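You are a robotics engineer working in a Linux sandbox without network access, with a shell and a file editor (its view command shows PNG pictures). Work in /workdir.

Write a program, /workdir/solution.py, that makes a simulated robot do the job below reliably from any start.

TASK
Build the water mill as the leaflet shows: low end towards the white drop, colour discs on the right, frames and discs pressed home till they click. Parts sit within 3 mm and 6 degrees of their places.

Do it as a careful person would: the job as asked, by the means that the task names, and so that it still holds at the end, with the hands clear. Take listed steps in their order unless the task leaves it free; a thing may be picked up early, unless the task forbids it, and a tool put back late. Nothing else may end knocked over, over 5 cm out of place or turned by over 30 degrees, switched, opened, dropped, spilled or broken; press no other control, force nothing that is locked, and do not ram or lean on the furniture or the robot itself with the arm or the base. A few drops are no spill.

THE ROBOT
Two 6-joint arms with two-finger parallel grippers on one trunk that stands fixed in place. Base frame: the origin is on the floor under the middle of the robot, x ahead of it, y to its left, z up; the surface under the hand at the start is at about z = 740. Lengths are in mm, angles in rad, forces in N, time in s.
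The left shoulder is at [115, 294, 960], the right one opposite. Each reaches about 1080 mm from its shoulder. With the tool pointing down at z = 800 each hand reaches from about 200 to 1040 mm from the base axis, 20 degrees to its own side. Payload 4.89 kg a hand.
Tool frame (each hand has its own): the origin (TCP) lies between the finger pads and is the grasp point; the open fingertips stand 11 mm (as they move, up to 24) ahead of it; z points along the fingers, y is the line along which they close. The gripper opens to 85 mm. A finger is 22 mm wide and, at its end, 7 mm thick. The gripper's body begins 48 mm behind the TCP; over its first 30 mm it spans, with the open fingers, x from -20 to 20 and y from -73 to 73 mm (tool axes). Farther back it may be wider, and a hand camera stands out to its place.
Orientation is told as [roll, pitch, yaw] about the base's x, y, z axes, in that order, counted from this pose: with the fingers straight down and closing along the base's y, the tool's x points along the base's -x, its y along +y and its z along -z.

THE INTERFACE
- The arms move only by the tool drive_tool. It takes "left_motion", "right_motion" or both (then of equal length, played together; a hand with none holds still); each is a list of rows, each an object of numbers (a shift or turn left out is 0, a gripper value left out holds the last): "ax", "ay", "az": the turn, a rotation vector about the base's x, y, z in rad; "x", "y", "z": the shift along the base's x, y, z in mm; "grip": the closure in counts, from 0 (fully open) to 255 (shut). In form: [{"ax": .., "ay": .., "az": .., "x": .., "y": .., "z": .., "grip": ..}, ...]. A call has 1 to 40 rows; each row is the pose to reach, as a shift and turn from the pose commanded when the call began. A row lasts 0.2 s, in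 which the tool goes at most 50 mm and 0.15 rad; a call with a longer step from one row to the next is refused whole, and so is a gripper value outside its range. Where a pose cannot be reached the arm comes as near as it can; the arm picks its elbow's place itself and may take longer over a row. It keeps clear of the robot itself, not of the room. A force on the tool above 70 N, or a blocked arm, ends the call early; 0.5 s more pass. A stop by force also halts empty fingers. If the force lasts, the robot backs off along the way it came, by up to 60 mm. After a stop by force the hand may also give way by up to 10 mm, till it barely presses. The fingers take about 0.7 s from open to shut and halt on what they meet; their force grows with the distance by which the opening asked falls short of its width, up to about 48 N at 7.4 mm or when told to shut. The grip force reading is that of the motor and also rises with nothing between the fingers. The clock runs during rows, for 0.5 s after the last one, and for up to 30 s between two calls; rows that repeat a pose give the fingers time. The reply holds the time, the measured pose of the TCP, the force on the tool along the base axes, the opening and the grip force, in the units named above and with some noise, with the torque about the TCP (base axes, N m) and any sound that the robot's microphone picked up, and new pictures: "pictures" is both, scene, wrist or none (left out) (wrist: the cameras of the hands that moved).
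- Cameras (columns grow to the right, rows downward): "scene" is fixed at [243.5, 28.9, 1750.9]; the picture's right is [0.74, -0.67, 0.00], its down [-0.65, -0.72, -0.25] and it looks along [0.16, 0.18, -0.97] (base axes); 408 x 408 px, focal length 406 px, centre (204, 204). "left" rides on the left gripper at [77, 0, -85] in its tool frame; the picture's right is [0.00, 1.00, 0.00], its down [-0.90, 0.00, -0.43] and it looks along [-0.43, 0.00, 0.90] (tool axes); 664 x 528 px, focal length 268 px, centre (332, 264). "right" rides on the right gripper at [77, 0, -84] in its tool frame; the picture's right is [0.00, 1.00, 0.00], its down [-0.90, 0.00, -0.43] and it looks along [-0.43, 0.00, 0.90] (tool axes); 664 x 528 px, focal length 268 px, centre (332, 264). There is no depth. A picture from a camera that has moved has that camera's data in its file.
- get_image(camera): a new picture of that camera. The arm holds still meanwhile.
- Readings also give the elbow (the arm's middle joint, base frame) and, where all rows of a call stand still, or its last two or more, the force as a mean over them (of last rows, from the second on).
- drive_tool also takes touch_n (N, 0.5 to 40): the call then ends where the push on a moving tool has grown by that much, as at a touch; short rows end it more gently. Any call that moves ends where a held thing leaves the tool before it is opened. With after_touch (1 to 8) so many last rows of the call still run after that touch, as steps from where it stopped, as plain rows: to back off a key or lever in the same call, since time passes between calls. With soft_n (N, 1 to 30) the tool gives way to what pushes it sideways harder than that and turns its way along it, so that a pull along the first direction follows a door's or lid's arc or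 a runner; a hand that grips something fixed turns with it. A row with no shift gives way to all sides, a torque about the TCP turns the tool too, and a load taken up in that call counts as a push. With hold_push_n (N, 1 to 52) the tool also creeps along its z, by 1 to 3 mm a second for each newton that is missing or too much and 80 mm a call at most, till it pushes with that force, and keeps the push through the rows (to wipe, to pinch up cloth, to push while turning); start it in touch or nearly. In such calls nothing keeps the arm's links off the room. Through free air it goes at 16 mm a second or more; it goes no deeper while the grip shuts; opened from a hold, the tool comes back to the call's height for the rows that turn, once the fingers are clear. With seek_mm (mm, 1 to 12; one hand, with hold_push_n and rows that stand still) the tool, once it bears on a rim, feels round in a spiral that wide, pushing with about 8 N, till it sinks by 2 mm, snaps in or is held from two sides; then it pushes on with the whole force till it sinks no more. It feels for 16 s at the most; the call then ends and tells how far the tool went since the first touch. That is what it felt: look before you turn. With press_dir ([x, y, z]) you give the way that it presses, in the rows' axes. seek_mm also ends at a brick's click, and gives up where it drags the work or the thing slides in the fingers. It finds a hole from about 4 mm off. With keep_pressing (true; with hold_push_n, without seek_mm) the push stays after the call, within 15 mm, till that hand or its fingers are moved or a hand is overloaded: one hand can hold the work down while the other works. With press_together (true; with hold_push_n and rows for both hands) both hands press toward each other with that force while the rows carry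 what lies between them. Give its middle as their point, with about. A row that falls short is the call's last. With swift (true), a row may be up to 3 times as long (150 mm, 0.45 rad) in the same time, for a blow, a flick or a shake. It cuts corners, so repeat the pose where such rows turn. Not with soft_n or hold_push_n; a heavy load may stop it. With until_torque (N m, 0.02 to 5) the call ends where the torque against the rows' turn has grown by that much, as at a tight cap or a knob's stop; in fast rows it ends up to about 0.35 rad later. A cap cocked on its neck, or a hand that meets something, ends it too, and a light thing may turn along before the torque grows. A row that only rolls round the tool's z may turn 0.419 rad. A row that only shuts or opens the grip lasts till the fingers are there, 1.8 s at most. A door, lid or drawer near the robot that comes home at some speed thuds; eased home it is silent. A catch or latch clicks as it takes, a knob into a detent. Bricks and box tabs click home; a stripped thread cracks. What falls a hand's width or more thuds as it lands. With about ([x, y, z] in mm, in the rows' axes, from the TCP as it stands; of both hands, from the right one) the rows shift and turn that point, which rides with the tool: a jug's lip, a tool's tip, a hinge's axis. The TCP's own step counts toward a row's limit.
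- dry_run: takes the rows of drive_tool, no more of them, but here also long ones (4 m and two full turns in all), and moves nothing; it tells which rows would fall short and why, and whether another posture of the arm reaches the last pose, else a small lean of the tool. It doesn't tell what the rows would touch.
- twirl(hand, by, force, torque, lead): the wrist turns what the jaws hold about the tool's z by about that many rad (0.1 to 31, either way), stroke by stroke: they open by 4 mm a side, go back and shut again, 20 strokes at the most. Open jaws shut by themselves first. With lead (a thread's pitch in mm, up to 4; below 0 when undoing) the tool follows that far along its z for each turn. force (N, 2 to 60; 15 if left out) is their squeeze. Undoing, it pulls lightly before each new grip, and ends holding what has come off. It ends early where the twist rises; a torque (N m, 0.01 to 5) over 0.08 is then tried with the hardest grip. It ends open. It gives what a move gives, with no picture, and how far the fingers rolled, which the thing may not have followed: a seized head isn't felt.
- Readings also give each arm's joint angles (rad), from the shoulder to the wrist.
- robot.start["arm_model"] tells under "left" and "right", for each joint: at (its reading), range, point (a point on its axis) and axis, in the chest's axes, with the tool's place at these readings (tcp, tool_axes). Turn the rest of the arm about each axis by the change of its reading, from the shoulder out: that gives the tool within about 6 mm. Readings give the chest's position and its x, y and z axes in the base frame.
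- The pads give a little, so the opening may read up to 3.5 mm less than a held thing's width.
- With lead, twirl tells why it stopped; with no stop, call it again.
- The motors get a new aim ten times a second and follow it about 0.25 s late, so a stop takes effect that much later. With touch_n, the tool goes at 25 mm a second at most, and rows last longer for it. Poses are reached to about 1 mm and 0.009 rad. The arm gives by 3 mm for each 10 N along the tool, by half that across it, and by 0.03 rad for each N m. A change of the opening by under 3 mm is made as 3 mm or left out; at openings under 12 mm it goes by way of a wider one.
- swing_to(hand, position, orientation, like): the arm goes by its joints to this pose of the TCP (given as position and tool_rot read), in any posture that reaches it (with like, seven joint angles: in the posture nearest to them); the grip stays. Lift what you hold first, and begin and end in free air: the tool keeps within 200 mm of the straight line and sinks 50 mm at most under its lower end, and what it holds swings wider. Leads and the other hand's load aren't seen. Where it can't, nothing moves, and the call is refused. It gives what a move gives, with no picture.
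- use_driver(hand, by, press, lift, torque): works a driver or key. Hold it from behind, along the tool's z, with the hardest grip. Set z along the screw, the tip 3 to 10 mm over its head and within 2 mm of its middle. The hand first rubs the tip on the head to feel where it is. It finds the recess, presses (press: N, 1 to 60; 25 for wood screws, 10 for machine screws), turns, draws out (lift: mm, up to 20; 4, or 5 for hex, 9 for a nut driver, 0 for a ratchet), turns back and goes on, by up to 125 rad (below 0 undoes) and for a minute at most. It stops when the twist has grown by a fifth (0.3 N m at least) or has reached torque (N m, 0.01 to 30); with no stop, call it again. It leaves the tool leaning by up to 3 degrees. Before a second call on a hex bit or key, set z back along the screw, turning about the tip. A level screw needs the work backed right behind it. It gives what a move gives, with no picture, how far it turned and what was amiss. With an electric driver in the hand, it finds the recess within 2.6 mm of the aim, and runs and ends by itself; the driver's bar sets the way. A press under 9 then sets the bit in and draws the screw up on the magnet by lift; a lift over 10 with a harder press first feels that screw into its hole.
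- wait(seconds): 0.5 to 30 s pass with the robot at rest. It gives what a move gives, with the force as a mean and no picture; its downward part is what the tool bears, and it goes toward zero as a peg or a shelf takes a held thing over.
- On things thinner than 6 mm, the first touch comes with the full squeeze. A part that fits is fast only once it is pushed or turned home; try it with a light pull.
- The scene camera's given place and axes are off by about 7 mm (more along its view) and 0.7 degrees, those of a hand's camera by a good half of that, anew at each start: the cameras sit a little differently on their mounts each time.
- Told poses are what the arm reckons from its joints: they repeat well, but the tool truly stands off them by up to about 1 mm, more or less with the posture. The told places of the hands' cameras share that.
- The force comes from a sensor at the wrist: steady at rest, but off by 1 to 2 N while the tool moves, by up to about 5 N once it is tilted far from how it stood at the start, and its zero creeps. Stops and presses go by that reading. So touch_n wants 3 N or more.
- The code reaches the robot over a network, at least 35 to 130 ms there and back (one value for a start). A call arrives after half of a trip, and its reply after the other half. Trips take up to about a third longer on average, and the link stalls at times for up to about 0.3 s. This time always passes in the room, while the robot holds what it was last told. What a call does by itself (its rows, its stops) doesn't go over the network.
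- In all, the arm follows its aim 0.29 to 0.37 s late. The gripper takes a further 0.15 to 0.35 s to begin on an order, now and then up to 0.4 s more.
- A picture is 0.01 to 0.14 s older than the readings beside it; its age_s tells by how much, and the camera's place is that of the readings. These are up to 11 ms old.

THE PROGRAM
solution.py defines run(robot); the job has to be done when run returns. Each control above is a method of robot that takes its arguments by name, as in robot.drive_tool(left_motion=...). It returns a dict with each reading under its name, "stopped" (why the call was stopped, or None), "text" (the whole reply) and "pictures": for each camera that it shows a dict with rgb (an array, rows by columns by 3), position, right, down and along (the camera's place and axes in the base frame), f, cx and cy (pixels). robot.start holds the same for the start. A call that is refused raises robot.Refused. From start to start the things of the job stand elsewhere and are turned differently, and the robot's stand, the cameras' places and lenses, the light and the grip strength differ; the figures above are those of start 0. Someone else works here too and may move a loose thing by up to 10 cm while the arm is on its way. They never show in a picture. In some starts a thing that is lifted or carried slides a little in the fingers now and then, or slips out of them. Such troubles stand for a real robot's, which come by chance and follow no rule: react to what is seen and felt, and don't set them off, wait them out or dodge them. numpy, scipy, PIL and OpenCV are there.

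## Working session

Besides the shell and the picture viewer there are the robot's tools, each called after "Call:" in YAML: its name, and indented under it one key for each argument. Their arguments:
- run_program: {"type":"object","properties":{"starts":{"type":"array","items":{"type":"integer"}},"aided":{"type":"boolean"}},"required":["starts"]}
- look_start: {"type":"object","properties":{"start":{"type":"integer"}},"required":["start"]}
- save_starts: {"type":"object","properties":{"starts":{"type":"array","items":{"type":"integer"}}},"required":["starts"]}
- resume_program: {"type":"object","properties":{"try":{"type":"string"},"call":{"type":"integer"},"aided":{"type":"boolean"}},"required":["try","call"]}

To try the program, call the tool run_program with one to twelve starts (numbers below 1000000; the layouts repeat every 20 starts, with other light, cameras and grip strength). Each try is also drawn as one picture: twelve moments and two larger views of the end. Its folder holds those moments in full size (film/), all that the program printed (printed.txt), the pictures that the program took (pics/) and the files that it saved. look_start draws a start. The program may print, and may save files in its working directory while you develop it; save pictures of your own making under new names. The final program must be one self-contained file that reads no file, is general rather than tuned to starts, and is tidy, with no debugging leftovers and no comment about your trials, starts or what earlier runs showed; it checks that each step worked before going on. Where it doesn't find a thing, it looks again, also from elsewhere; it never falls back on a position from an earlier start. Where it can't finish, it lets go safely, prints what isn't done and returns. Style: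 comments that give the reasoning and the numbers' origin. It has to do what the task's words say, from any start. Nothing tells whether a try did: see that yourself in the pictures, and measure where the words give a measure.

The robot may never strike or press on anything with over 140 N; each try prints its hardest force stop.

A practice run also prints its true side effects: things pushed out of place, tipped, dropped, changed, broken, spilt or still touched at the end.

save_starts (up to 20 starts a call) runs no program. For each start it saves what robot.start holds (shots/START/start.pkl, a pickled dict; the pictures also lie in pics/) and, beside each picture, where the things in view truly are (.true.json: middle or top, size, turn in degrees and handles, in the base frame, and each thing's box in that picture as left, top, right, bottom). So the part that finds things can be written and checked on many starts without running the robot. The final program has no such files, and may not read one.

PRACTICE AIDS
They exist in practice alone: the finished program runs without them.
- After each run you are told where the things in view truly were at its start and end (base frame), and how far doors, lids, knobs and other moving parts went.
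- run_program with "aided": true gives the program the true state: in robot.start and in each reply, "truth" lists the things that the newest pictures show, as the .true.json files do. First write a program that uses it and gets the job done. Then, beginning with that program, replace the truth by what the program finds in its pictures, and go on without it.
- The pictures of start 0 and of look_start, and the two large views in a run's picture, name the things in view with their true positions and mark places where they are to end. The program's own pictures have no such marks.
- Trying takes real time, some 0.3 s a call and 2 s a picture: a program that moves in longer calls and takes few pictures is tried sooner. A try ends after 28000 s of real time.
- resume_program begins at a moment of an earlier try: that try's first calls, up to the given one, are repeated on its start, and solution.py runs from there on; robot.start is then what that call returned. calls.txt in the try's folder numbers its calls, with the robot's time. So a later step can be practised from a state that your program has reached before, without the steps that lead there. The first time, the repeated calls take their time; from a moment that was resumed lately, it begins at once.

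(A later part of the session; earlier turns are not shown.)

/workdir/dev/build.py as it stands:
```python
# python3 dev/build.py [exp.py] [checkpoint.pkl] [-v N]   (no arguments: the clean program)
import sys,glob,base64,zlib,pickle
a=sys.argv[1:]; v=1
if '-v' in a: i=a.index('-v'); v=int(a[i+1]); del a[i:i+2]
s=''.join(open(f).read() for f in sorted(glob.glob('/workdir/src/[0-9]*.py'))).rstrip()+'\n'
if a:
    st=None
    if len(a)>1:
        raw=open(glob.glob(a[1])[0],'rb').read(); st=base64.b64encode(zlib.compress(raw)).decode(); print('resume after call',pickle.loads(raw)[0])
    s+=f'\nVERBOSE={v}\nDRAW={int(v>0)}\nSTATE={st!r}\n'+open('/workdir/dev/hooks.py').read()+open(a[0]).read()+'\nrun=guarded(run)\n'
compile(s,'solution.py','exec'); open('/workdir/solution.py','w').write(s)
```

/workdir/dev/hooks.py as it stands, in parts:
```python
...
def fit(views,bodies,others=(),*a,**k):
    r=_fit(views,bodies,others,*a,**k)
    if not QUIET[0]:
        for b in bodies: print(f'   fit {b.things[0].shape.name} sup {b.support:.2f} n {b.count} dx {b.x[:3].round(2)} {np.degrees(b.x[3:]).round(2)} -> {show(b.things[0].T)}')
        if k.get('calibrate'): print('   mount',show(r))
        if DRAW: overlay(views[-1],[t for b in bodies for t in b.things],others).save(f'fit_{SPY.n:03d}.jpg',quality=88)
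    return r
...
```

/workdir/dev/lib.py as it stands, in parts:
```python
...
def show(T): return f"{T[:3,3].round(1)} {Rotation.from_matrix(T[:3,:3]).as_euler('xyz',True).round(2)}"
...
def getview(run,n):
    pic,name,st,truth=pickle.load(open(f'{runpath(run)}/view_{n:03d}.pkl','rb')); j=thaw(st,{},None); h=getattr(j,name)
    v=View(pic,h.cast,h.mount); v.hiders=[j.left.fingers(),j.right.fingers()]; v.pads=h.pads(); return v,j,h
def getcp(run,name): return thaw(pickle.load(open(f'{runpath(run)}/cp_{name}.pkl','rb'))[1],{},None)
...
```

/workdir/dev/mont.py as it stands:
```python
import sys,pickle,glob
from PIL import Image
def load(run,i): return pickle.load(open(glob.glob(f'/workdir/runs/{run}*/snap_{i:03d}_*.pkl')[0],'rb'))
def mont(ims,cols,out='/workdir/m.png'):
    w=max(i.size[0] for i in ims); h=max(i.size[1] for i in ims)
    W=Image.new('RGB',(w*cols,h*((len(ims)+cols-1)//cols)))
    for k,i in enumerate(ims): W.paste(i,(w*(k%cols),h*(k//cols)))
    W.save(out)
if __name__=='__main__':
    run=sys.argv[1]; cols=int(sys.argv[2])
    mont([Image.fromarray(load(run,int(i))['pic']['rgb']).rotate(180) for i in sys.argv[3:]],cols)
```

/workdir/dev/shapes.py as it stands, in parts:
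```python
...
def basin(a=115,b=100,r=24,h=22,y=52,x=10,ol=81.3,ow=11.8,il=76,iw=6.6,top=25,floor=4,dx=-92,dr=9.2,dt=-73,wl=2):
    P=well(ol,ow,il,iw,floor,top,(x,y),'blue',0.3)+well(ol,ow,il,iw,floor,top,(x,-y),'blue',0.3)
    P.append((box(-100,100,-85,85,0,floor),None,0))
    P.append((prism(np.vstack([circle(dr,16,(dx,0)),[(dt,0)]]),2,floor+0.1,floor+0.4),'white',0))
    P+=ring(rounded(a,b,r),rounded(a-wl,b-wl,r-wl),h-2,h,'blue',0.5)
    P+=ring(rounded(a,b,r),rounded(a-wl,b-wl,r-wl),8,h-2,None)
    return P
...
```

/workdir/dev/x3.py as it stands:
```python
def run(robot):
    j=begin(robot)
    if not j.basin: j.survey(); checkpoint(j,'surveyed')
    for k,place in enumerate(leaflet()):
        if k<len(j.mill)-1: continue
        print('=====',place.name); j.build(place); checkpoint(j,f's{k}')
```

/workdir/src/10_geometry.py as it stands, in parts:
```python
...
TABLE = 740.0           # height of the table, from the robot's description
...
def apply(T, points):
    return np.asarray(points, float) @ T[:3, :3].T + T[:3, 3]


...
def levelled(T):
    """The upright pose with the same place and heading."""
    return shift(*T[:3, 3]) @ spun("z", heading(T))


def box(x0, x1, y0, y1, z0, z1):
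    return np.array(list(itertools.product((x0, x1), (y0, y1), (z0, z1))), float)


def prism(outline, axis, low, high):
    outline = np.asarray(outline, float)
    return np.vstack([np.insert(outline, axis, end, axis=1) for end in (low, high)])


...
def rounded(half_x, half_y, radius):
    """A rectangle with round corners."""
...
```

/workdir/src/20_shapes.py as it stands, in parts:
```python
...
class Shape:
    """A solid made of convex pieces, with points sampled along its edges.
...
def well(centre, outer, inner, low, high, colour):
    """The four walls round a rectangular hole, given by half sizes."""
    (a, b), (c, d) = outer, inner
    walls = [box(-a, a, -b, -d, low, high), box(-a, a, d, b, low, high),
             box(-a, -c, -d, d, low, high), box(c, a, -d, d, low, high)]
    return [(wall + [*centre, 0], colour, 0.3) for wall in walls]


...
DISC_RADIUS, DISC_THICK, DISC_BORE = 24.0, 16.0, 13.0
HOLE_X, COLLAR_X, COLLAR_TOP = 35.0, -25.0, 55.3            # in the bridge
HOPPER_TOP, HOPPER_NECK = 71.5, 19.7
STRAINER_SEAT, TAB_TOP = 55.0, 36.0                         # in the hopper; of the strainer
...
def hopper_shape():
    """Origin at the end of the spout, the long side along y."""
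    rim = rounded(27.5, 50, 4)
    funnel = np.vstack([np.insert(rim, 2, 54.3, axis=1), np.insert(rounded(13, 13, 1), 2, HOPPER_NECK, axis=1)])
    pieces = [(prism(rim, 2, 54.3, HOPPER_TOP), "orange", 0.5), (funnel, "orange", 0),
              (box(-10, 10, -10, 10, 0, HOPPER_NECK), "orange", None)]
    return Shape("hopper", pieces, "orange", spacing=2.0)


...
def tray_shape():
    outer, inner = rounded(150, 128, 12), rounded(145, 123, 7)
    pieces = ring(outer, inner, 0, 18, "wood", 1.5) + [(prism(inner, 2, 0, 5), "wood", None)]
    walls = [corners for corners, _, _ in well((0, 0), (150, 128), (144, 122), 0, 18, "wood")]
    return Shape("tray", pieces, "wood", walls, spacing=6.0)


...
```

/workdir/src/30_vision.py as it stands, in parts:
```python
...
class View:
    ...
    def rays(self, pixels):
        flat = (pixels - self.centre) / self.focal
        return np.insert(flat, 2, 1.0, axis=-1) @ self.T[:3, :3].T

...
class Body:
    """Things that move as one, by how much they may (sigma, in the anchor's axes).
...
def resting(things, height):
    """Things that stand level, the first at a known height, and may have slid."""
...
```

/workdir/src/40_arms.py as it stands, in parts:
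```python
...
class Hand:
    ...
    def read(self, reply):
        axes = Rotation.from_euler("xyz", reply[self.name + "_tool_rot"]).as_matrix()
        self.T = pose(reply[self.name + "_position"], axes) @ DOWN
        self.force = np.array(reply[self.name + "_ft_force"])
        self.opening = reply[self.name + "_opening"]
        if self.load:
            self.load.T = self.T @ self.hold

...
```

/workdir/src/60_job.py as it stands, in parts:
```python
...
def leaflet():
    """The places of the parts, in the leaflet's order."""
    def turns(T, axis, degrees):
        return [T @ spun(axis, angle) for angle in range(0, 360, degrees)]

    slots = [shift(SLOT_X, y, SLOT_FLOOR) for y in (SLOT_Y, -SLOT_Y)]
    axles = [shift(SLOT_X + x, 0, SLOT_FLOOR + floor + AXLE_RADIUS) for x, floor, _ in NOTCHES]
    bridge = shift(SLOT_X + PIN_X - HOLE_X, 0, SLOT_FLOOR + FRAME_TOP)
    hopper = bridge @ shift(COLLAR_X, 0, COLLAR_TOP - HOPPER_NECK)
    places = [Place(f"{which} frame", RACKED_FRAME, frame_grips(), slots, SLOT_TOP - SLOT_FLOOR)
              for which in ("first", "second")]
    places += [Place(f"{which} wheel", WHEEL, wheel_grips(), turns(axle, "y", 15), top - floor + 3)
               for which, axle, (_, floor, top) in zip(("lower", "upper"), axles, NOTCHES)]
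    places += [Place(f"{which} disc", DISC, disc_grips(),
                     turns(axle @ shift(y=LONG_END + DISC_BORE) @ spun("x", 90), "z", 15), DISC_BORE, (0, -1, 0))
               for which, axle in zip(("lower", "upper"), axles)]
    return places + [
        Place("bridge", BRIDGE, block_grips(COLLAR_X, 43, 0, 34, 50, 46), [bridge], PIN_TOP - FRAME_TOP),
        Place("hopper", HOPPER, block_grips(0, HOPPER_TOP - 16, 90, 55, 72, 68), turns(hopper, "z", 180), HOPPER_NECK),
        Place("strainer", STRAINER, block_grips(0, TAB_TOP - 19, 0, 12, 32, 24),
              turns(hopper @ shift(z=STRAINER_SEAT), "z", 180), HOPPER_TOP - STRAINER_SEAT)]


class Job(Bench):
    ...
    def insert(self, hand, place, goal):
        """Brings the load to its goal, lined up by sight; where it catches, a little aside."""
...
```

Call:
resume_program:
  try: "017_start0"
  call: 197

```text
start 0: the program ran to its end; ended at 335 s after 6 calls; force stops 0; side effects: none; picture: runs/019_start0/film.png
truly, at the start (base frame, mm): mill basin middle [511.0, 165.0, 753.0], turned -91.0 degrees; paddle wheel middle [603.0, -105.0, 787.0], turned 93.0 degrees; paddle wheel middle [503.0, -104.0, 787.0], turned 93.0 degrees; yellow bridge middle [536.0, 365.0, 773.0], turned 4.0 degrees; orange hopper middle [408.0, -29.0, 784.0], turned -91.0 degrees; hopper strainer middle [408.0, -159.0, 763.0], turned -88.0 degrees; side frame middle [529.0, 521.0, 836.0], turned -86.0 degrees; colour disc middle [389.0, 476.0, 753.0], turned -61.0 degrees; side frame middle [532.0, 464.0, 836.0], turned -86.0 degrees; colour disc middle [396.0, 376.0, 753.0], turned -36.0 degrees; frame tray middle [488.0, 426.0, 752.0], turned -86.0 degrees; wheel tray middle [512.0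, -96.0, 753.0], turned -91.0 degrees; water mill leaflet middle [824.0, 190.0, 873.0], turned -92.0 degrees
truly, at the end (base frame, mm): mill basin middle [513.0, 165.0, 753.0], turned -91.0 degrees; paddle wheel middle [543.0, 157.0, 891.0], turned -1.0 degrees; paddle wheel middle [473.0, 157.0, 816.0], turned 0.0 degrees; yellow bridge middle [546.0, 165.0, 936.0], turned -91.0 degrees; orange hopper middle [521.0, 166.0, 982.0], turned -90.0 degrees; hopper strainer middle [408.0, -159.0, 763.0], turned -88.0 degrees; side frame middle [525.0, 113.0, 835.0], turned -91.0 degrees; colour disc middle [543.0, 92.0, 891.0], turned 179.0 degrees; side frame middle [526.0, 217.0, 835.0], turned -91.0 degrees; colour disc middle [473.0, 93.0, 816.0], turned 180.0 degrees; mini oven door middle [527.0, -561.0, 1053.0], turned to -0.0 degrees (shut 0.0, open 88.0); wheel tray middle [512.0, -96.0, 753.0], turned -91.0 degrees; frame tray middle [488.0, 426.0, 752.0], turned -86.0 degrees; water mill leaflet middle [824.0, 190.0, 873.0], turned -92.0 degrees
truly, parts that move: mini oven door turns from 0 (shut) to 88 (open) degrees: -0 at the start, -0 to -0 on the way, -0 at the end
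#198 t326.8 l 2r g51  p[521.7, 165.7, 1023.6] F[0.6, 0.1, 0.2] M[-0.03, 0.07, 0.03] o68.8  
#199 t328.4 l 4r  p[522.1, 165.6, 1068.1] F[-0.4, 0.7, -0.7] M[-0.12, -0.06, 0.02] o68.8  
#201 t333.3 l 20r  p[452.9, 134.2, 1034.6] F[3.6, 2.9, 2.5] M[-0.14, 0.35, -0.32] o68.8  
#202 t334.5 l 2r  p[453.5, 134.6, 999.2] F[3.0, 2.6, 2.9] M[-0.14, 0.41, -0.29] o68.8  
#203 look left
   fit basin sup 0.54 n 388 dx [-1.24 -0.3   0.54] [-0.27  0.08  0.2 ] -> [514.3 164.6 740.5] [-0.27  0.08 -0.34]
   fit hopper sup 0.94 n 109 dx [-2.08  1.22 -1.56] [ 0.5   1.25 -0.4 ] -> [519.7 166.5 946.9] [ 0.14  1.46 -0.81]
[  5.1   0.9 206.4] [ 0.41  1.38 -0.46]
```

```bash
cd /workdir && python3 -c "
from PIL import Image
im=Image.open('runs/019_start0/fit_203.jpg'); print(im.size); im.crop((250,230,1050,1056)).save('m.png')"
```

```text
(1328, 1056)
```

View /workdir/m.png

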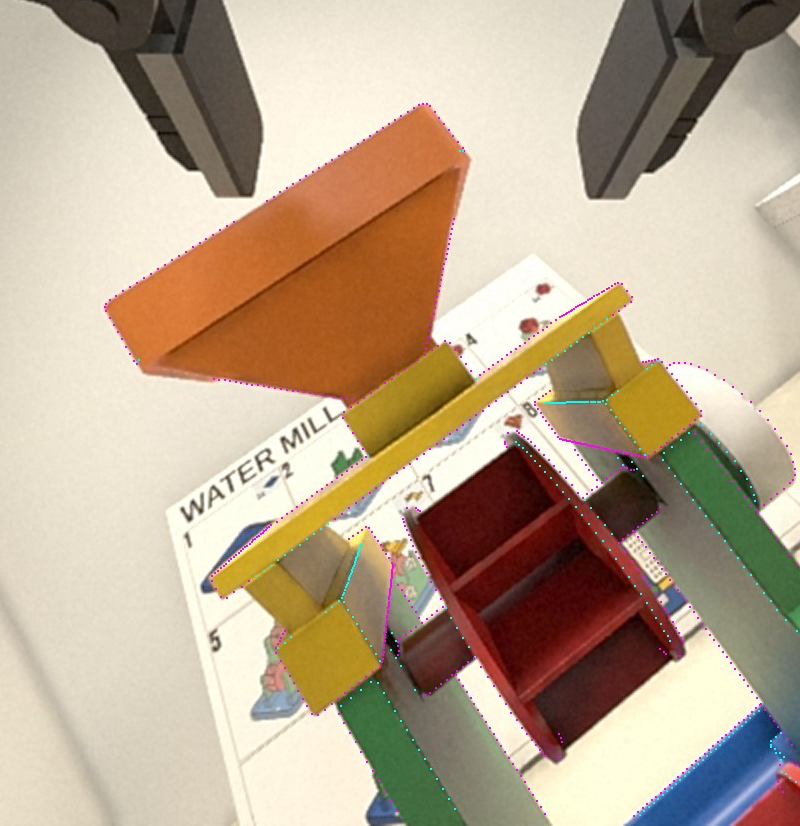

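```bash
cd /workdir && python3 - <<'E'
import json,glob
f=glob.glob('shots/0/pics/*scene*.true.json')[0]
d=json.load(open(f))
for t in (d if isinstance(d,list) else d.get('things',d)): print({k:v for k,v in t.items() if k not in('box',)})
E
cat > /tmp/a.py <<'E'
exec(open('/workdir/dev/lib.py').read())
def hs(hx,hy,top=71.5,sh=54.3,neck=19.7,nw=13):
    rim = rounded(hx,hy, 4)
    funnel = np.vstack([np.insert(rim, 2, sh, axis=1), np.insert(rounded(nw, nw, 1), 2, neck, axis=1)])
    pieces = [(prism(rim, 2, sh, top), "orange", 0.5), (funnel, "orange", 0),(box(-10, 10, -10, 10, 0, neck), "orange", None)]
    return Shape("hopper", pieces, "orange", spacing=2.0)
for hx,hy in ((27.5,50),(28,50),(28,50.5),(28,51),(28,51.5)):
    S=hs(hx,hy); print(hx,hy)
    for run,n in ((9,8),(17,185),(17,197),(17,202),(19,203)):
        v,j,h=getview(run,n)
        if n==8: j=getcp(9,'surveyed'); v.mount=j.left.mount; v.T=v.told@v.mount
        t=[t for t in j.things if t.shape.name=='hopper'][0]; t.shape=S
        b=Body([t],t.T,(4,4,4,.02,.02,.02)); mill=[m for m in j.mill if m is not t]
        fit([v],[b]+([resting(mill,TABLE)] if n>190 else []),j.things,(6,4,3,2,2,2))
        print('  ',n,round(b.support,2),show(t.T) if n<190 else show(inv(j.basin.T)@t.T), (inv(h.T)@t.T)[:3,3].round(1))
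E
python3 /tmp/a.py
```

```text
{'name': 'mill basin', 'centre': [511.0, 165.0, 753.0], 'size': [200.0, 230.0, 26.0], 'yaw': -91.0, 'tilt': 0, 'foot_top_z': [740.0, 766.0]}
{'name': 'paddle wheel', 'centre': [603.0, -105.0, 787.0], 'size': [76.0, 76.0, 138.0], 'yaw': 93.0, 'tilt': 90, 'foot_top_z': [749.0, 825.0]}
{'name': 'paddle wheel', 'centre': [503.0, -104.0, 787.0], 'size': [76.0, 76.0, 138.0], 'yaw': 93.0, 'tilt': 90, 'foot_top_z': [749.0, 825.0]}
{'name': 'yellow bridge', 'centre': [536.0, 365.0, 773.0], 'size': [124.0, 94.0, 56.0], 'yaw': 4.0, 'tilt': 0, 'foot_top_z': [745.0, 801.0]}
{'name': 'orange hopper', 'centre': [408.0, -29.0, 784.0], 'size': [100.0, 56.0, 72.0], 'yaw': -91.0, 'tilt': 0, 'foot_top_z': [748.0, 820.0]}
{'name': 'hopper strainer', 'centre': [408.0, -159.0, 763.0], 'size': [93.0, 49.0, 36.0], 'yaw': -88.0, 'tilt': 0, 'foot_top_z': [745.0, 781.0]}
{'name': 'side frame', 'centre': [529.0, 521.0, 836.0], 'size': [12.0, 150.0, 174.0], 'yaw': -86.0, 'tilt': 0, 'foot_top_z': [749.0, 923.0]}
{'name': 'colour disc', 'centre': [389.0, 476.0, 753.0], 'size': [48.0, 48.0, 16.0], 'yaw': -61.0, 'tilt': 0, 'foot_top_z': [745.0, 761.0]}
{'name': 'side frame', 'centre': [532.0, 464.0, 836.0], 'size': [12.0, 150.0, 174.0], 'yaw': -86.0, 'tilt': 0, 'foot_top_z': [749.0, 923.0]}
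{'name': 'colour disc', 'centre': [396.0, 376.0, 753.0], 'size': [48.0, 48.0, 16.0], 'yaw': -36.0, 'tilt': 0, 'foot_top_z': [745.0, 761.0]}
{'name': 'frame tray', 'centre': [488.0, 426.0, 752.0], 'size': [264.0, 310.0, 25.0], 'yaw': -86.0, 'tilt': 0, 'foot_top_z': [740.0, 765.0]}
{'name': 'wheel tray', 'centre': [512.0, -96.0, 753.0], 'size': [264.0, 310.0, 26.0], 'yaw': -91.0, 'tilt': 0, 'foot_top_z': [740.0, 766.0]}
{'name': 'water mill leaflet', 'centre': [824.0, 190.0, 873.0], 'size': [420.0, 193.0, 265.0], 'yaw': -92.0, 'tilt': 0, 'foot_top_z': [740.0, 1005.0]}
27.5 50
   8 0.99 [408.7 -29.3 744.9] [-0.17  1.22 -0.86] [ 46.  -78.9 328.1]
   185 0.9 [409.6 -30.6 750.3] [-1.08 -0.71 -0.68] [  2.1  -0.2 117.8]
   197 0.82 [  7.   -1.3 208.7] [-0.01  0.28  0.07] [ 1.2 -1.1 75.7]
   202 0.82 [  7.5  -1.2 208.6] [-0.04 -0.19 -0.07] [ 1.2 -0.7 75.6]
   203 0.95 [  5.3   0.8 206.3] [ 0.31  1.21 -0.3 ] [43.9 -3.4 78.8]
28 50
   8 0.99 [408.3 -30.9 742.7] [-0.84  2.09 -0.95] [ 46.  -80.6 330.4]
   185 0.96 [410.1 -28.8 748.6] [-0.01 -1.06 -0.72] [  0.3  -0.6 119.6]
   197 0.82 [  7.   -0.1 207.8] [0.7  0.32 0.04] [-0.1 -1.1 76.6]
   202 0.8 [  7.5   0.3 207.5] [ 0.95 -0.1  -0.03] [-0.2 -0.7 76.7]
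   203 0.94 [  5.8   0.8 206.3] [ 0.3   1.19 -0.26] [43.8 -3.4 79.3]
28 50.5
   8 0.99 [409.  -31.1 741.3] [-0.33  1.73 -0.87] [ 45.7 -80.3 331.9]
   185 0.92 [409.8 -29.2 748.5] [-0.63 -0.87 -0.71] [  0.7  -0.4 119.7]
   197 0.83 [  7.   -0.1 207.6] [0.28 0.28 0.04] [-0.  -1.1 76.8]
   202 0.8 [  7.5   0.2 207.4] [ 0.42 -0.17 -0.06] [-0.1 -0.8 76.9]
   203 0.94 [  6.6   0.8 206.7] [ 0.28  1.68 -0.24] [43.2 -3.2 79.9]
28 51
   8 1.0 [409.7 -31.3 739.9] [ 0.17  1.38 -0.77] [ 45.5 -80.1 333.5]
   185 0.9 [409.7 -29.4 748.2] [-1.22 -0.72 -0.66] [  0.9  -0.2 120. ]
   197 0.82 [  7.   -0.1 207.3] [-0.11  0.28  0.08] [-0.1 -1.1 77.1]
   202 0.8 [  7.5   0.1 207.2] [-0.1  -0.19 -0.07] [-0.1 -0.8 77.1]
   203 0.88 [  7.3   0.8 207.2] [ 0.29  2.14 -0.24] [42.7 -2.9 80.6]
28 51.5
   8 0.99 [410.4 -31.5 738.5] [ 0.69  1.06 -0.7 ] [ 45.2 -79.8 335.1]
   185 0.85 [409.5 -29.6 747.8] [-1.77 -0.56 -0.6 ] [  1.1  -0.  120.4]
   197 0.77 [  6.9   0.  207. ] [-0.48  0.32  0.13] [-0.2 -1.  77.4]
   202 0.78 [  7.5   0.1 206.9] [-0.55 -0.17 -0.06] [-0.1 -0.7 77.3]
   203 0.79 [  8.1   0.7 207.7] [ 0.19  2.56 -0.04] [42.1 -2.7 81.3]
```

```bash
cd /workdir && python3 - <<'E'
p='src/20_shapes.py'; s=open(p).read()
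s=s.replace("HOLE_X, COLLAR_X, COLLAR_TOP = 35.0, -25.0, 55.3 ","HOLE_X, COLLAR_X, COLLAR_TOP = 35.0, -25.0, 55.7 ")
s=s.replace("HOPPER_TOP, HOPPER_NECK = 71.5, 19.7","HOPPER_TOP, HOPPER_NECK = 72.0, 17.4")
s=s.replace("rim = rounded(27.5, 50, 4)","rim = rounded(28, 50.3, 4)")
s=s.replace("rounded(13, 13, 1), 2, HOPPER_NECK","rounded(11.5, 10.6, 1), 2, HOPPER_NECK")
s=s.replace("well((0, 0), (150, 128), (144, 122), 0, 18, \"wood\")","well((0, 0), (155, 132), (144, 122), 0, 19, \"wood\")")
open(p,'w').write(s)
p='src/60_job.py'; s=open(p).read()
s=s.replace("HOPPER_TOP - 16, 90, 55, 72, 68)","HOPPER_TOP - 16, 90, 56, 72, 68)")
open(p,'w').write(s)
E
python3 dev/build.py dev/x3.py 'runs/017*/cp_s6.pkl'
```

```text
resume after call 182
```

Call:
resume_program:
  try: "017_start0"
  call: 182

```text
start 0: the program ran to its end; ended at 383 s after 51 calls; force stops 0; side effects: none; picture: runs/020_start0/film.png
truly, at the start (base frame, mm): mill basin middle [511.0, 165.0, 753.0], turned -91.0 degrees; paddle wheel middle [603.0, -105.0, 787.0], turned 93.0 degrees; paddle wheel middle [503.0, -104.0, 787.0], turned 93.0 degrees; yellow bridge middle [536.0, 365.0, 773.0], turned 4.0 degrees; orange hopper middle [408.0, -29.0, 784.0], turned -91.0 degrees; hopper strainer middle [408.0, -159.0, 763.0], turned -88.0 degrees; side frame middle [529.0, 521.0, 836.0], turned -86.0 degrees; colour disc middle [389.0, 476.0, 753.0], turned -61.0 degrees; side frame middle [532.0, 464.0, 836.0], turned -86.0 degrees; colour disc middle [396.0, 376.0, 753.0], turned -36.0 degrees; frame tray middle [488.0, 426.0, 752.0], turned -86.0 degrees; wheel tray middle [512.0, -96.0, 753.0], turned -91.0 degrees; water mill leaflet middle [824.0, 190.0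, 873.0], turned -92.0 degrees
truly, at the end (base frame, mm): mill basin middle [514.0, 164.0, 753.0], turned -91.0 degrees; paddle wheel middle [543.0, 156.0, 891.0], turned -1.0 degrees; paddle wheel middle [474.0, 157.0, 816.0], turned 0.0 degrees; yellow bridge middle [546.0, 163.0, 936.0], turned -91.0 degrees; orange hopper middle [521.0, 163.0, 982.0], turned -91.0 degrees; hopper strainer middle [522.0, 163.0, 1020.0], turned -91.0 degrees; side frame middle [525.0, 112.0, 835.0], turned -91.0 degrees; colour disc middle [542.0, 92.0, 891.0], turned 179.0 degrees; side frame middle [526.0, 216.0, 835.0], turned -91.0 degrees; colour disc middle [474.0, 92.0, 816.0], turned 180.0 degrees; mini oven door middle [527.0, -561.0, 1053.0], turned to -0.0 degrees (shut 0.0, open 88.0); water mill leaflet middle [824.0, 190.0, 873.0], turned -92.0 degrees; wheel tray middle [512.0, -96.0, 753.0], turned -91.0 degrees; frame tray middle [488.0, 426.0, 752.0], turned -86.0 degrees
truly, parts that move: mini oven door turns from 0 (shut) to 88 (open) degrees: -0 at the start, -0 to -0 on the way, -0 at the end
]
   fit basin sup 0.77 n 624 dx [-0.47 -0.4   0.05] [ 0.3   0.13 -0.02] -> [515.1 165.3 740. ] [ 0.3   0.13 -0.48]
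   left [2.6 0.4 4.7] [-0.09 -2.61 -0.11]
#221 t364.8 l 2r  p[521.0, 164.1, 1064.7] F[1.5, 0.9, 0.0] M[-0.14, 0.18, 0.0] o14.0  
#222 look left
   fit strainer sup 0.92 n 110 dx [-0.66 -0.42  0.9 ] [-0.7   3.62 -0.26] -> [ 520.1  164.9 1022.2] [1.06 3.83 0.28]
   fit basin sup 0.83 n 550 dx [-0.05  0.59 -0.53] [0.31 0.16 0.03] -> [515.1 165.9 739.5] [ 0.31  0.16 -0.46]
#223 t366.6 l 2r  p[521.0, 164.9, 1062.8] F[0.9, 0.4, 0.1] M[-0.07, 0.12, 0.01] o14.0  
#224 t370.6 l 19r {'touch_n': 5} p[521.2, 165.1, 1047.4] F[1.2, 0.2, 2.5] M[-0.07, 0.14, 0.01] o14.0 stopped in row 17 (left hand): the force on the tool changed by as much as was asked; the commanded pose now l 
#225 look left
   fit strainer sup 0.17 n 1 dx [-0.5   0.    0.15] [-0.01  2.28  0.01] -> [ 521.9  165.4 1004.8] [ 0.32  2.34 -0.43]
   fit basin sup 0.80 n 658 dx [ 0.13 -0.77 -0.09] [ 0.21  0.13 -0.05] -> [515.2 165.2 739.9] [ 0.21  0.13 -0.51]
   left [-0.9  1.2  3.6] [0.11 2.21 0.07]
#226 t372.5 l 2r  p[519.9, 162.1, 1065.8] F[1.4, -0.7, 0.1] M[0.08, 0.19, 0.04] o14.0  
#227 look left
   fit strainer sup 0.82 n 97 dx [-0.01  0.12  0.05] [ 0.31 -1.73  0.02] -> [ 523.5  162.3 1023.3] [ 0.06 -1.51 -0.5 ]
   fit basin sup 0.84 n 647 dx [-0.21  0.32 -0.6 ] [0.25 0.23 0.09] -> [515.  165.5 739.4] [ 0.25  0.23 -0.42]
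#228 t374.3 l 2r  p[521.0, 162.9, 1062.5] F[0.7, 0.4, 1.1] M[-0.08, 0.12, 0.01] o14.0  
#229 t378.4 l 19r {'touch_n': 5} p[520.9, 163.3, 1047.2] F[1.3, 0.1, 1.4] M[-0.05, 0.15, 0.01] o14.0 stopped in row 17 (left hand): the force on the tool changed by as much as was asked; the commanded pose now l 
#230 look left
   fit strainer sup 0.17 n 1 dx [ 0.01 -0.    0.44] [-0.01  1.75  0.01] -> [ 522.1  163.7 1004.1] [ 0.31  1.85 -0.45]
   fit basin sup 0.78 n 655 dx [0.35 0.13 0.07] [ 0.3   0.18 -0.08] -> [515.4 165.6 740.1] [ 0.3   0.18 -0.5 ]
   left [-1.1 -0.5  2.8] [0.01 1.66 0.03]
#231 t380.7 l 2r g183  p[521.0, 163.3, 1047.2] F[0.7, 0.2, 0.7] M[-0.04, 0.1, 0.02] o23.6  
#232 t382.5 l 5r  p[520.3, 163.2, 1092.3] F[1.0, 0.7, 0.4] M[-0.11, 0.12, 0.01] o23.6  
#233 look left
   fit strainer sup 0.00 n 0 dx [-0.33 -0.12 -0.22] [-0.04 -0.13  0.11] -> [ 522.9  164.  1001.1] [ 0.26  0.05 -0.39]
   fit basin sup 0.86 n 641 dx [-0.22  0.11 -0.52] [0.34 0.22 0.12] -> [515.1 165.7 739.5] [ 0.34  0.22 -0.38]
   check [-0.3 -0.1  0.4] [-0.08 -0.17 -0.01]
== checkpoint s8 after call 233
```

```bash
cd /workdir && grep -E '=====|left \[|check|snap|Trouble|Error|dry|fit (bridge|hopper|strainer)|stopped' runs/020_start0/printed.txt | cut -c1-150
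```

```text
===== hopper
   fit hopper sup 0.98 n 169 dx [-1.12  0.07 -0.07] [-0.14 -0.06 -0.12] -> [408.9 -28.7 747.9] [-0.14 -0.06 -0.75]
   fit hopper sup 0.80 n 114 dx [ 0.41 -0.45  0.24] [ 0.04  0.2  -0.08] -> [522.1 164.1 983.5] [-0.17 -0.21 -0.66]
   fit hopper sup 0.80 n 115 dx [ 0.26 -0.35  0.39] [-0.28 -0.89 -0.45] -> [522.  166.5 967.8] [ 0.73  0.07 -0.21]
#196 t325.4 l 19r {'touch_n': 5} p[521.8, 165.9, 1023.0] F[0.8, -0.5, 1.0] M[0.07, 0.1, 0.02] o56.0 stopped in row 19 (left hand): the force on the to
   fit hopper sup 0.88 n 126 dx [ 0.01 -0.08  0.52] [-0.24 -0.24 -0.  ] -> [522.4 165.1 945.3] [ 0.33  0.19 -0.15]
   left [ 0.   0.5 -0.6] [0.33 0.24 0.43]
   fit hopper sup 0.88 n 151 dx [-0.2  -1.64  1.09] [-1.79  0.03 -0.11] -> [522.2 163.  947. ] [-1.78 -0.01 -0.7 ]
   check [-0.1 -2.   1.2] [-1.69  0.01 -0.17]
== checkpoint s7 after call 200
===== strainer
   fit strainer sup 0.88 n 123 dx [-2.85  0.66  1.11] [-0.    0.01 -0.2 ] -> [ 409.2 -159.2  746.1] [-0.    0.01  2.07]
   fit strainer sup 0.78 n 94 dx [ 2.66  0.12 -1.33] [-0.14 -2.04 -0.1 ] -> [ 520.7  165.2 1038.8] [-0.01 -2.43 -0.34]
   fit strainer sup 0.82 n 98 dx [ 1.09  0.22 -1.15] [ 0.18 -1.19  0.08] -> [ 522.4  164.1 1023.4] [ 0.05 -1.16 -0.47]
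#214 t355.0 l 19r {'touch_n': 5} p[522.8, 163.9, 1047.8] F[1.3, 0.0, 1.7] M[-0.05, 0.11, 0.02] o14.0 stopped in row 16 (left hand): the force on the t
   fit strainer sup 0.14 n 1 dx [ 0.46 -0.   -0.47] [ 0.01 -2.72 -0.01] -> [ 525.4  164.4 1006.5] [ 0.32 -2.85 -0.44]
   left [2.5 0.3 5.3] [ 0.02 -2.98  0.04]
   fit strainer sup 0.86 n 103 dx [-0.89  0.23  0.97] [0.43 3.06 0.15] -> [ 521.2  163.5 1022.2] [-0.3   3.19 -0.72]
#219 t362.8 l 19r {'touch_n': 5} p[522.4, 163.6, 1047.7] F[1.0, 0.4, 1.5] M[-0.11, 0.1, 0.01] o14.0 stopped in row 16 (left hand): the force on the to
   fit strainer sup 0.14 n 1 dx [ 0.36  0.   -0.48] [ 0.   -2.57  0.  ] -> [ 525.3  164.2 1006.1] [ 0.21 -2.47 -0.61]
   left [2.6 0.4 4.7] [-0.09 -2.61 -0.11]
   fit strainer sup 0.92 n 110 dx [-0.66 -0.42  0.9 ] [-0.7   3.62 -0.26] -> [ 520.1  164.9 1022.2] [1.06 3.83 0.28]
#224 t370.6 l 19r {'touch_n': 5} p[521.2, 165.1, 1047.4] F[1.2, 0.2, 2.5] M[-0.07, 0.14, 0.01] o14.0 stopped in row 17 (left hand): the force on the t
   fit strainer sup 0.17 n 1 dx [-0.5   0.    0.15] [-0.01  2.28  0.01] -> [ 521.9  165.4 1004.8] [ 0.32  2.34 -0.43]
   left [-0.9  1.2  3.6] [0.11 2.21 0.07]
   fit strainer sup 0.82 n 97 dx [-0.01  0.12  0.05] [ 0.31 -1.73  0.02] -> [ 523.5  162.3 1023.3] [ 0.06 -1.51 -0.5 ]
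#229 t378.4 l 19r {'touch_n': 5} p[520.9, 163.3, 1047.2] F[1.3, 0.1, 1.4] M[-0.05, 0.15, 0.01] o14.0 stopped in row 17 (left hand): the force on the t
   fit strainer sup 0.17 n 1 dx [ 0.01 -0.    0.44] [-0.01  1.75  0.01] -> [ 522.1  163.7 1004.1] [ 0.31  1.85 -0.45]
   left [-1.1 -0.5  2.8] [0.01 1.66 0.03]
   fit strainer sup 0.00 n 0 dx [-0.33 -0.12 -0.22] [-0.04 -0.13  0.11] -> [ 522.9  164.  1001.1] [ 0.26  0.05 -0.39]
   check [-0.3 -0.1  0.4] [-0.08 -0.17 -0.01]
== checkpoint s8 after call 233
```

```bash
cd /workdir && ls runs/020_start0/fit*; python3 -c "
from PIL import Image
import glob
fs=['runs/020_start0/fit_%d.jpg'%n for n in (203,212,233,200)]
W=Image.new('RGB',(1400,1200))
for k,f in enumerate(fs): W.paste(Image.open(f).crop((314,200,1014,800)),(700*(k%2),600*(k//2)))
W.save('m.png')"
```

```text
runs/020_start0/fit_185.jpg
runs/020_start0/fit_192.jpg
runs/020_start0/fit_194.jpg
runs/020_start0/fit_197.jpg
runs/020_start0/fit_200.jpg
runs/020_start0/fit_203.jpg
runs/020_start0/fit_210.jpg
runs/020_start0/fit_212.jpg
runs/020_start0/fit_215.jpg
runs/020_start0/fit_217.jpg
runs/020_start0/fit_220.jpg
runs/020_start0/fit_222.jpg
runs/020_start0/fit_225.jpg
runs/020_start0/fit_227.jpg
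runs/020_start0/fit_230.jpg
runs/020_start0/fit_233.jpg
```

View /workdir/m.png

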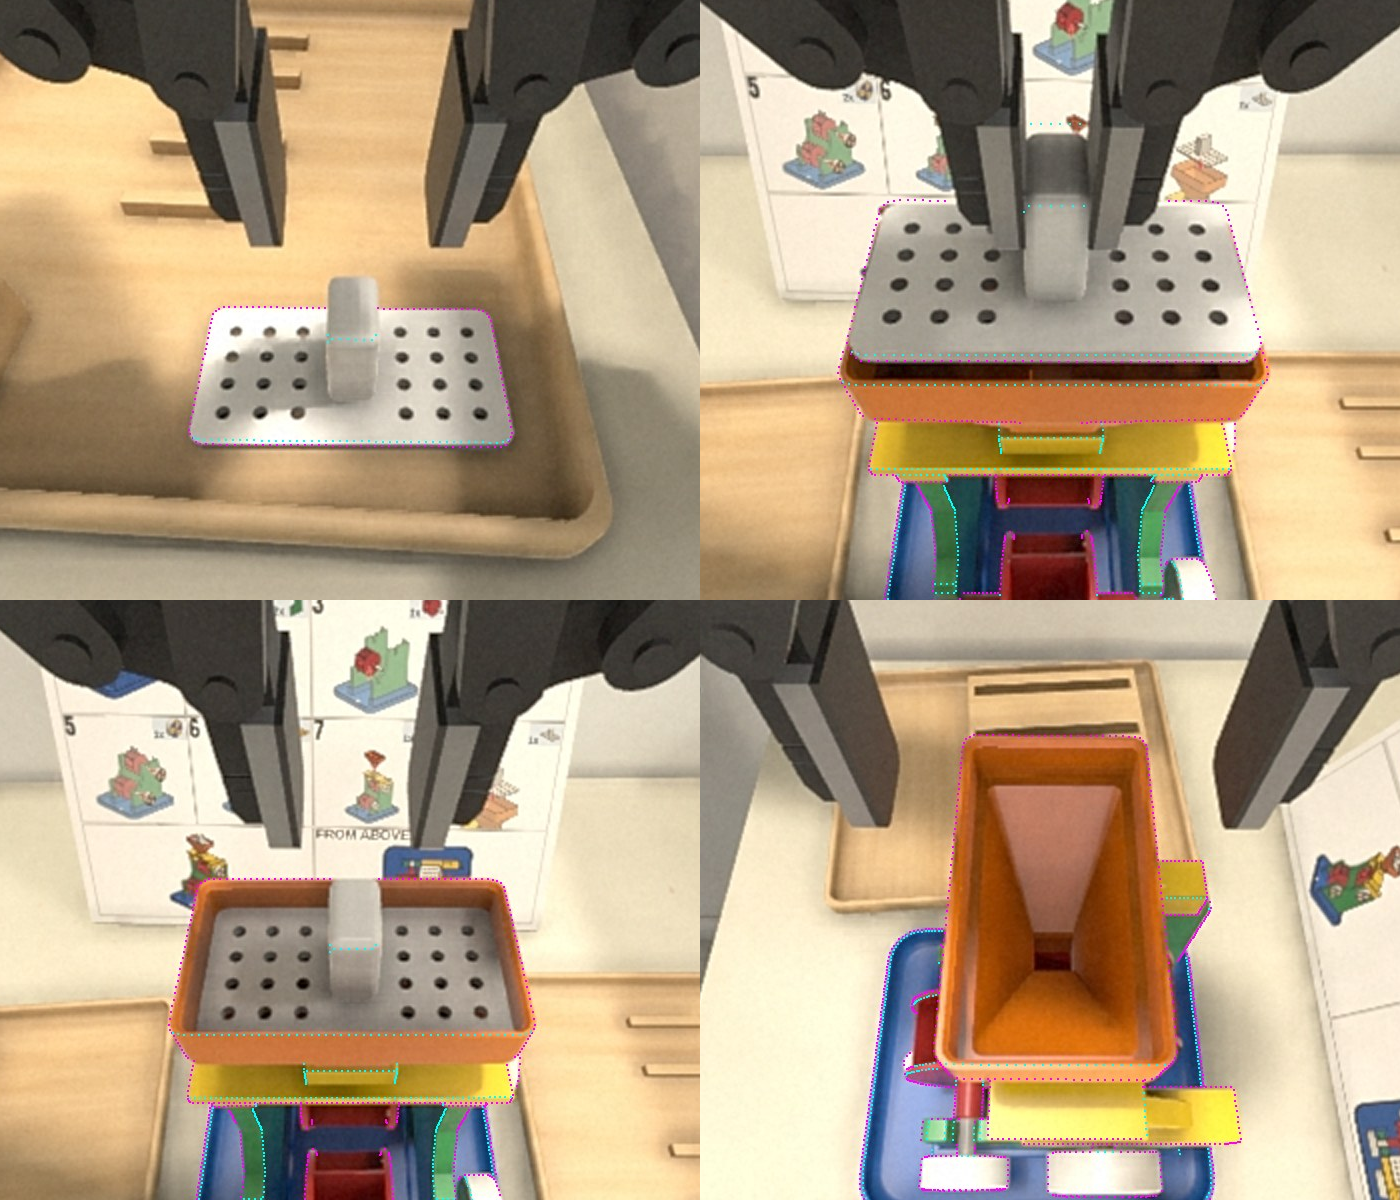

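```bash
cd /workdir && cat > /tmp/a.py <<'E'
exec(open('/workdir/dev/lib.py').read())
for n,z in ((203,748),(233,1005)):
    v,j,h=getview(20,n)
    g=v.image.mean(2); k=cv2.getStructuringElement(cv2.MORPH_ELLIPSE,(17,17)); cl=cv2.morphologyEx(g,cv2.MORPH_CLOSE,k)
    m=(g<0.62*cl).astype('uint8'); nn,lab,st,c=cv2.connectedComponentsWithStats(m)
    t=[t for t in j.things if t.shape.name=='strainer'][0]
    r=v.rays(c); P=v.T[:3,3]+r*((z-v.T[2,3])/r[:,2:]); Q=apply(inv(levelled(t.T)),P)
    ok=(abs(Q[:,0])<26)&(abs(Q[:,1])<48)&(st[:,4]>10)&(st[:,4]<100)
    Q=Q[ok]; Q-=Q.mean(0); d=apply(inv(v.T),P[ok])[:,2]
    print(len(Q),np.sort(Q[:,0]).round(1),np.sort(Q[:,1]).round(1),(st[ok,2]*d/v.focal).mean())
E
python3 /tmp/a.py
```

```text
24 [-15.3 -15.2 -15.1 -15.1 -15.1 -15.   -5.1  -5.1  -5.   -4.9  -4.9  -4.8   4.9   5.    5.    5.1   5.1   5.2  15.   15.   15.   15.1  15.1  15.2] [-38.4 -38.3 -38.2 -38.2 -27.3 -27.2 -27.2 -27.2 -16.2 -16.1 -16.1 -16.1  16.1  16.1  16.1  16.3  27.1  27.2  27.2  27.3  38.2  38.3  38.3  38.3] 4.239780753438825
24 [-15.2 -15.2 -15.2 -15.1 -15.1 -15.   -5.1  -5.1  -5.1  -5.1  -5.1  -5.    5.    5.    5.    5.    5.    5.1  15.2  15.2  15.2  15.2  15.3  15.3] [-38.3 -38.3 -38.2 -38.2 -27.3 -27.2 -27.2 -27.1 -16.2 -16.1 -16.1 -16.1  16.   16.1  16.1  16.2  27.2  27.2  27.3  27.4  38.1  38.2  38.3  38.3] 4.199651248641204
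```

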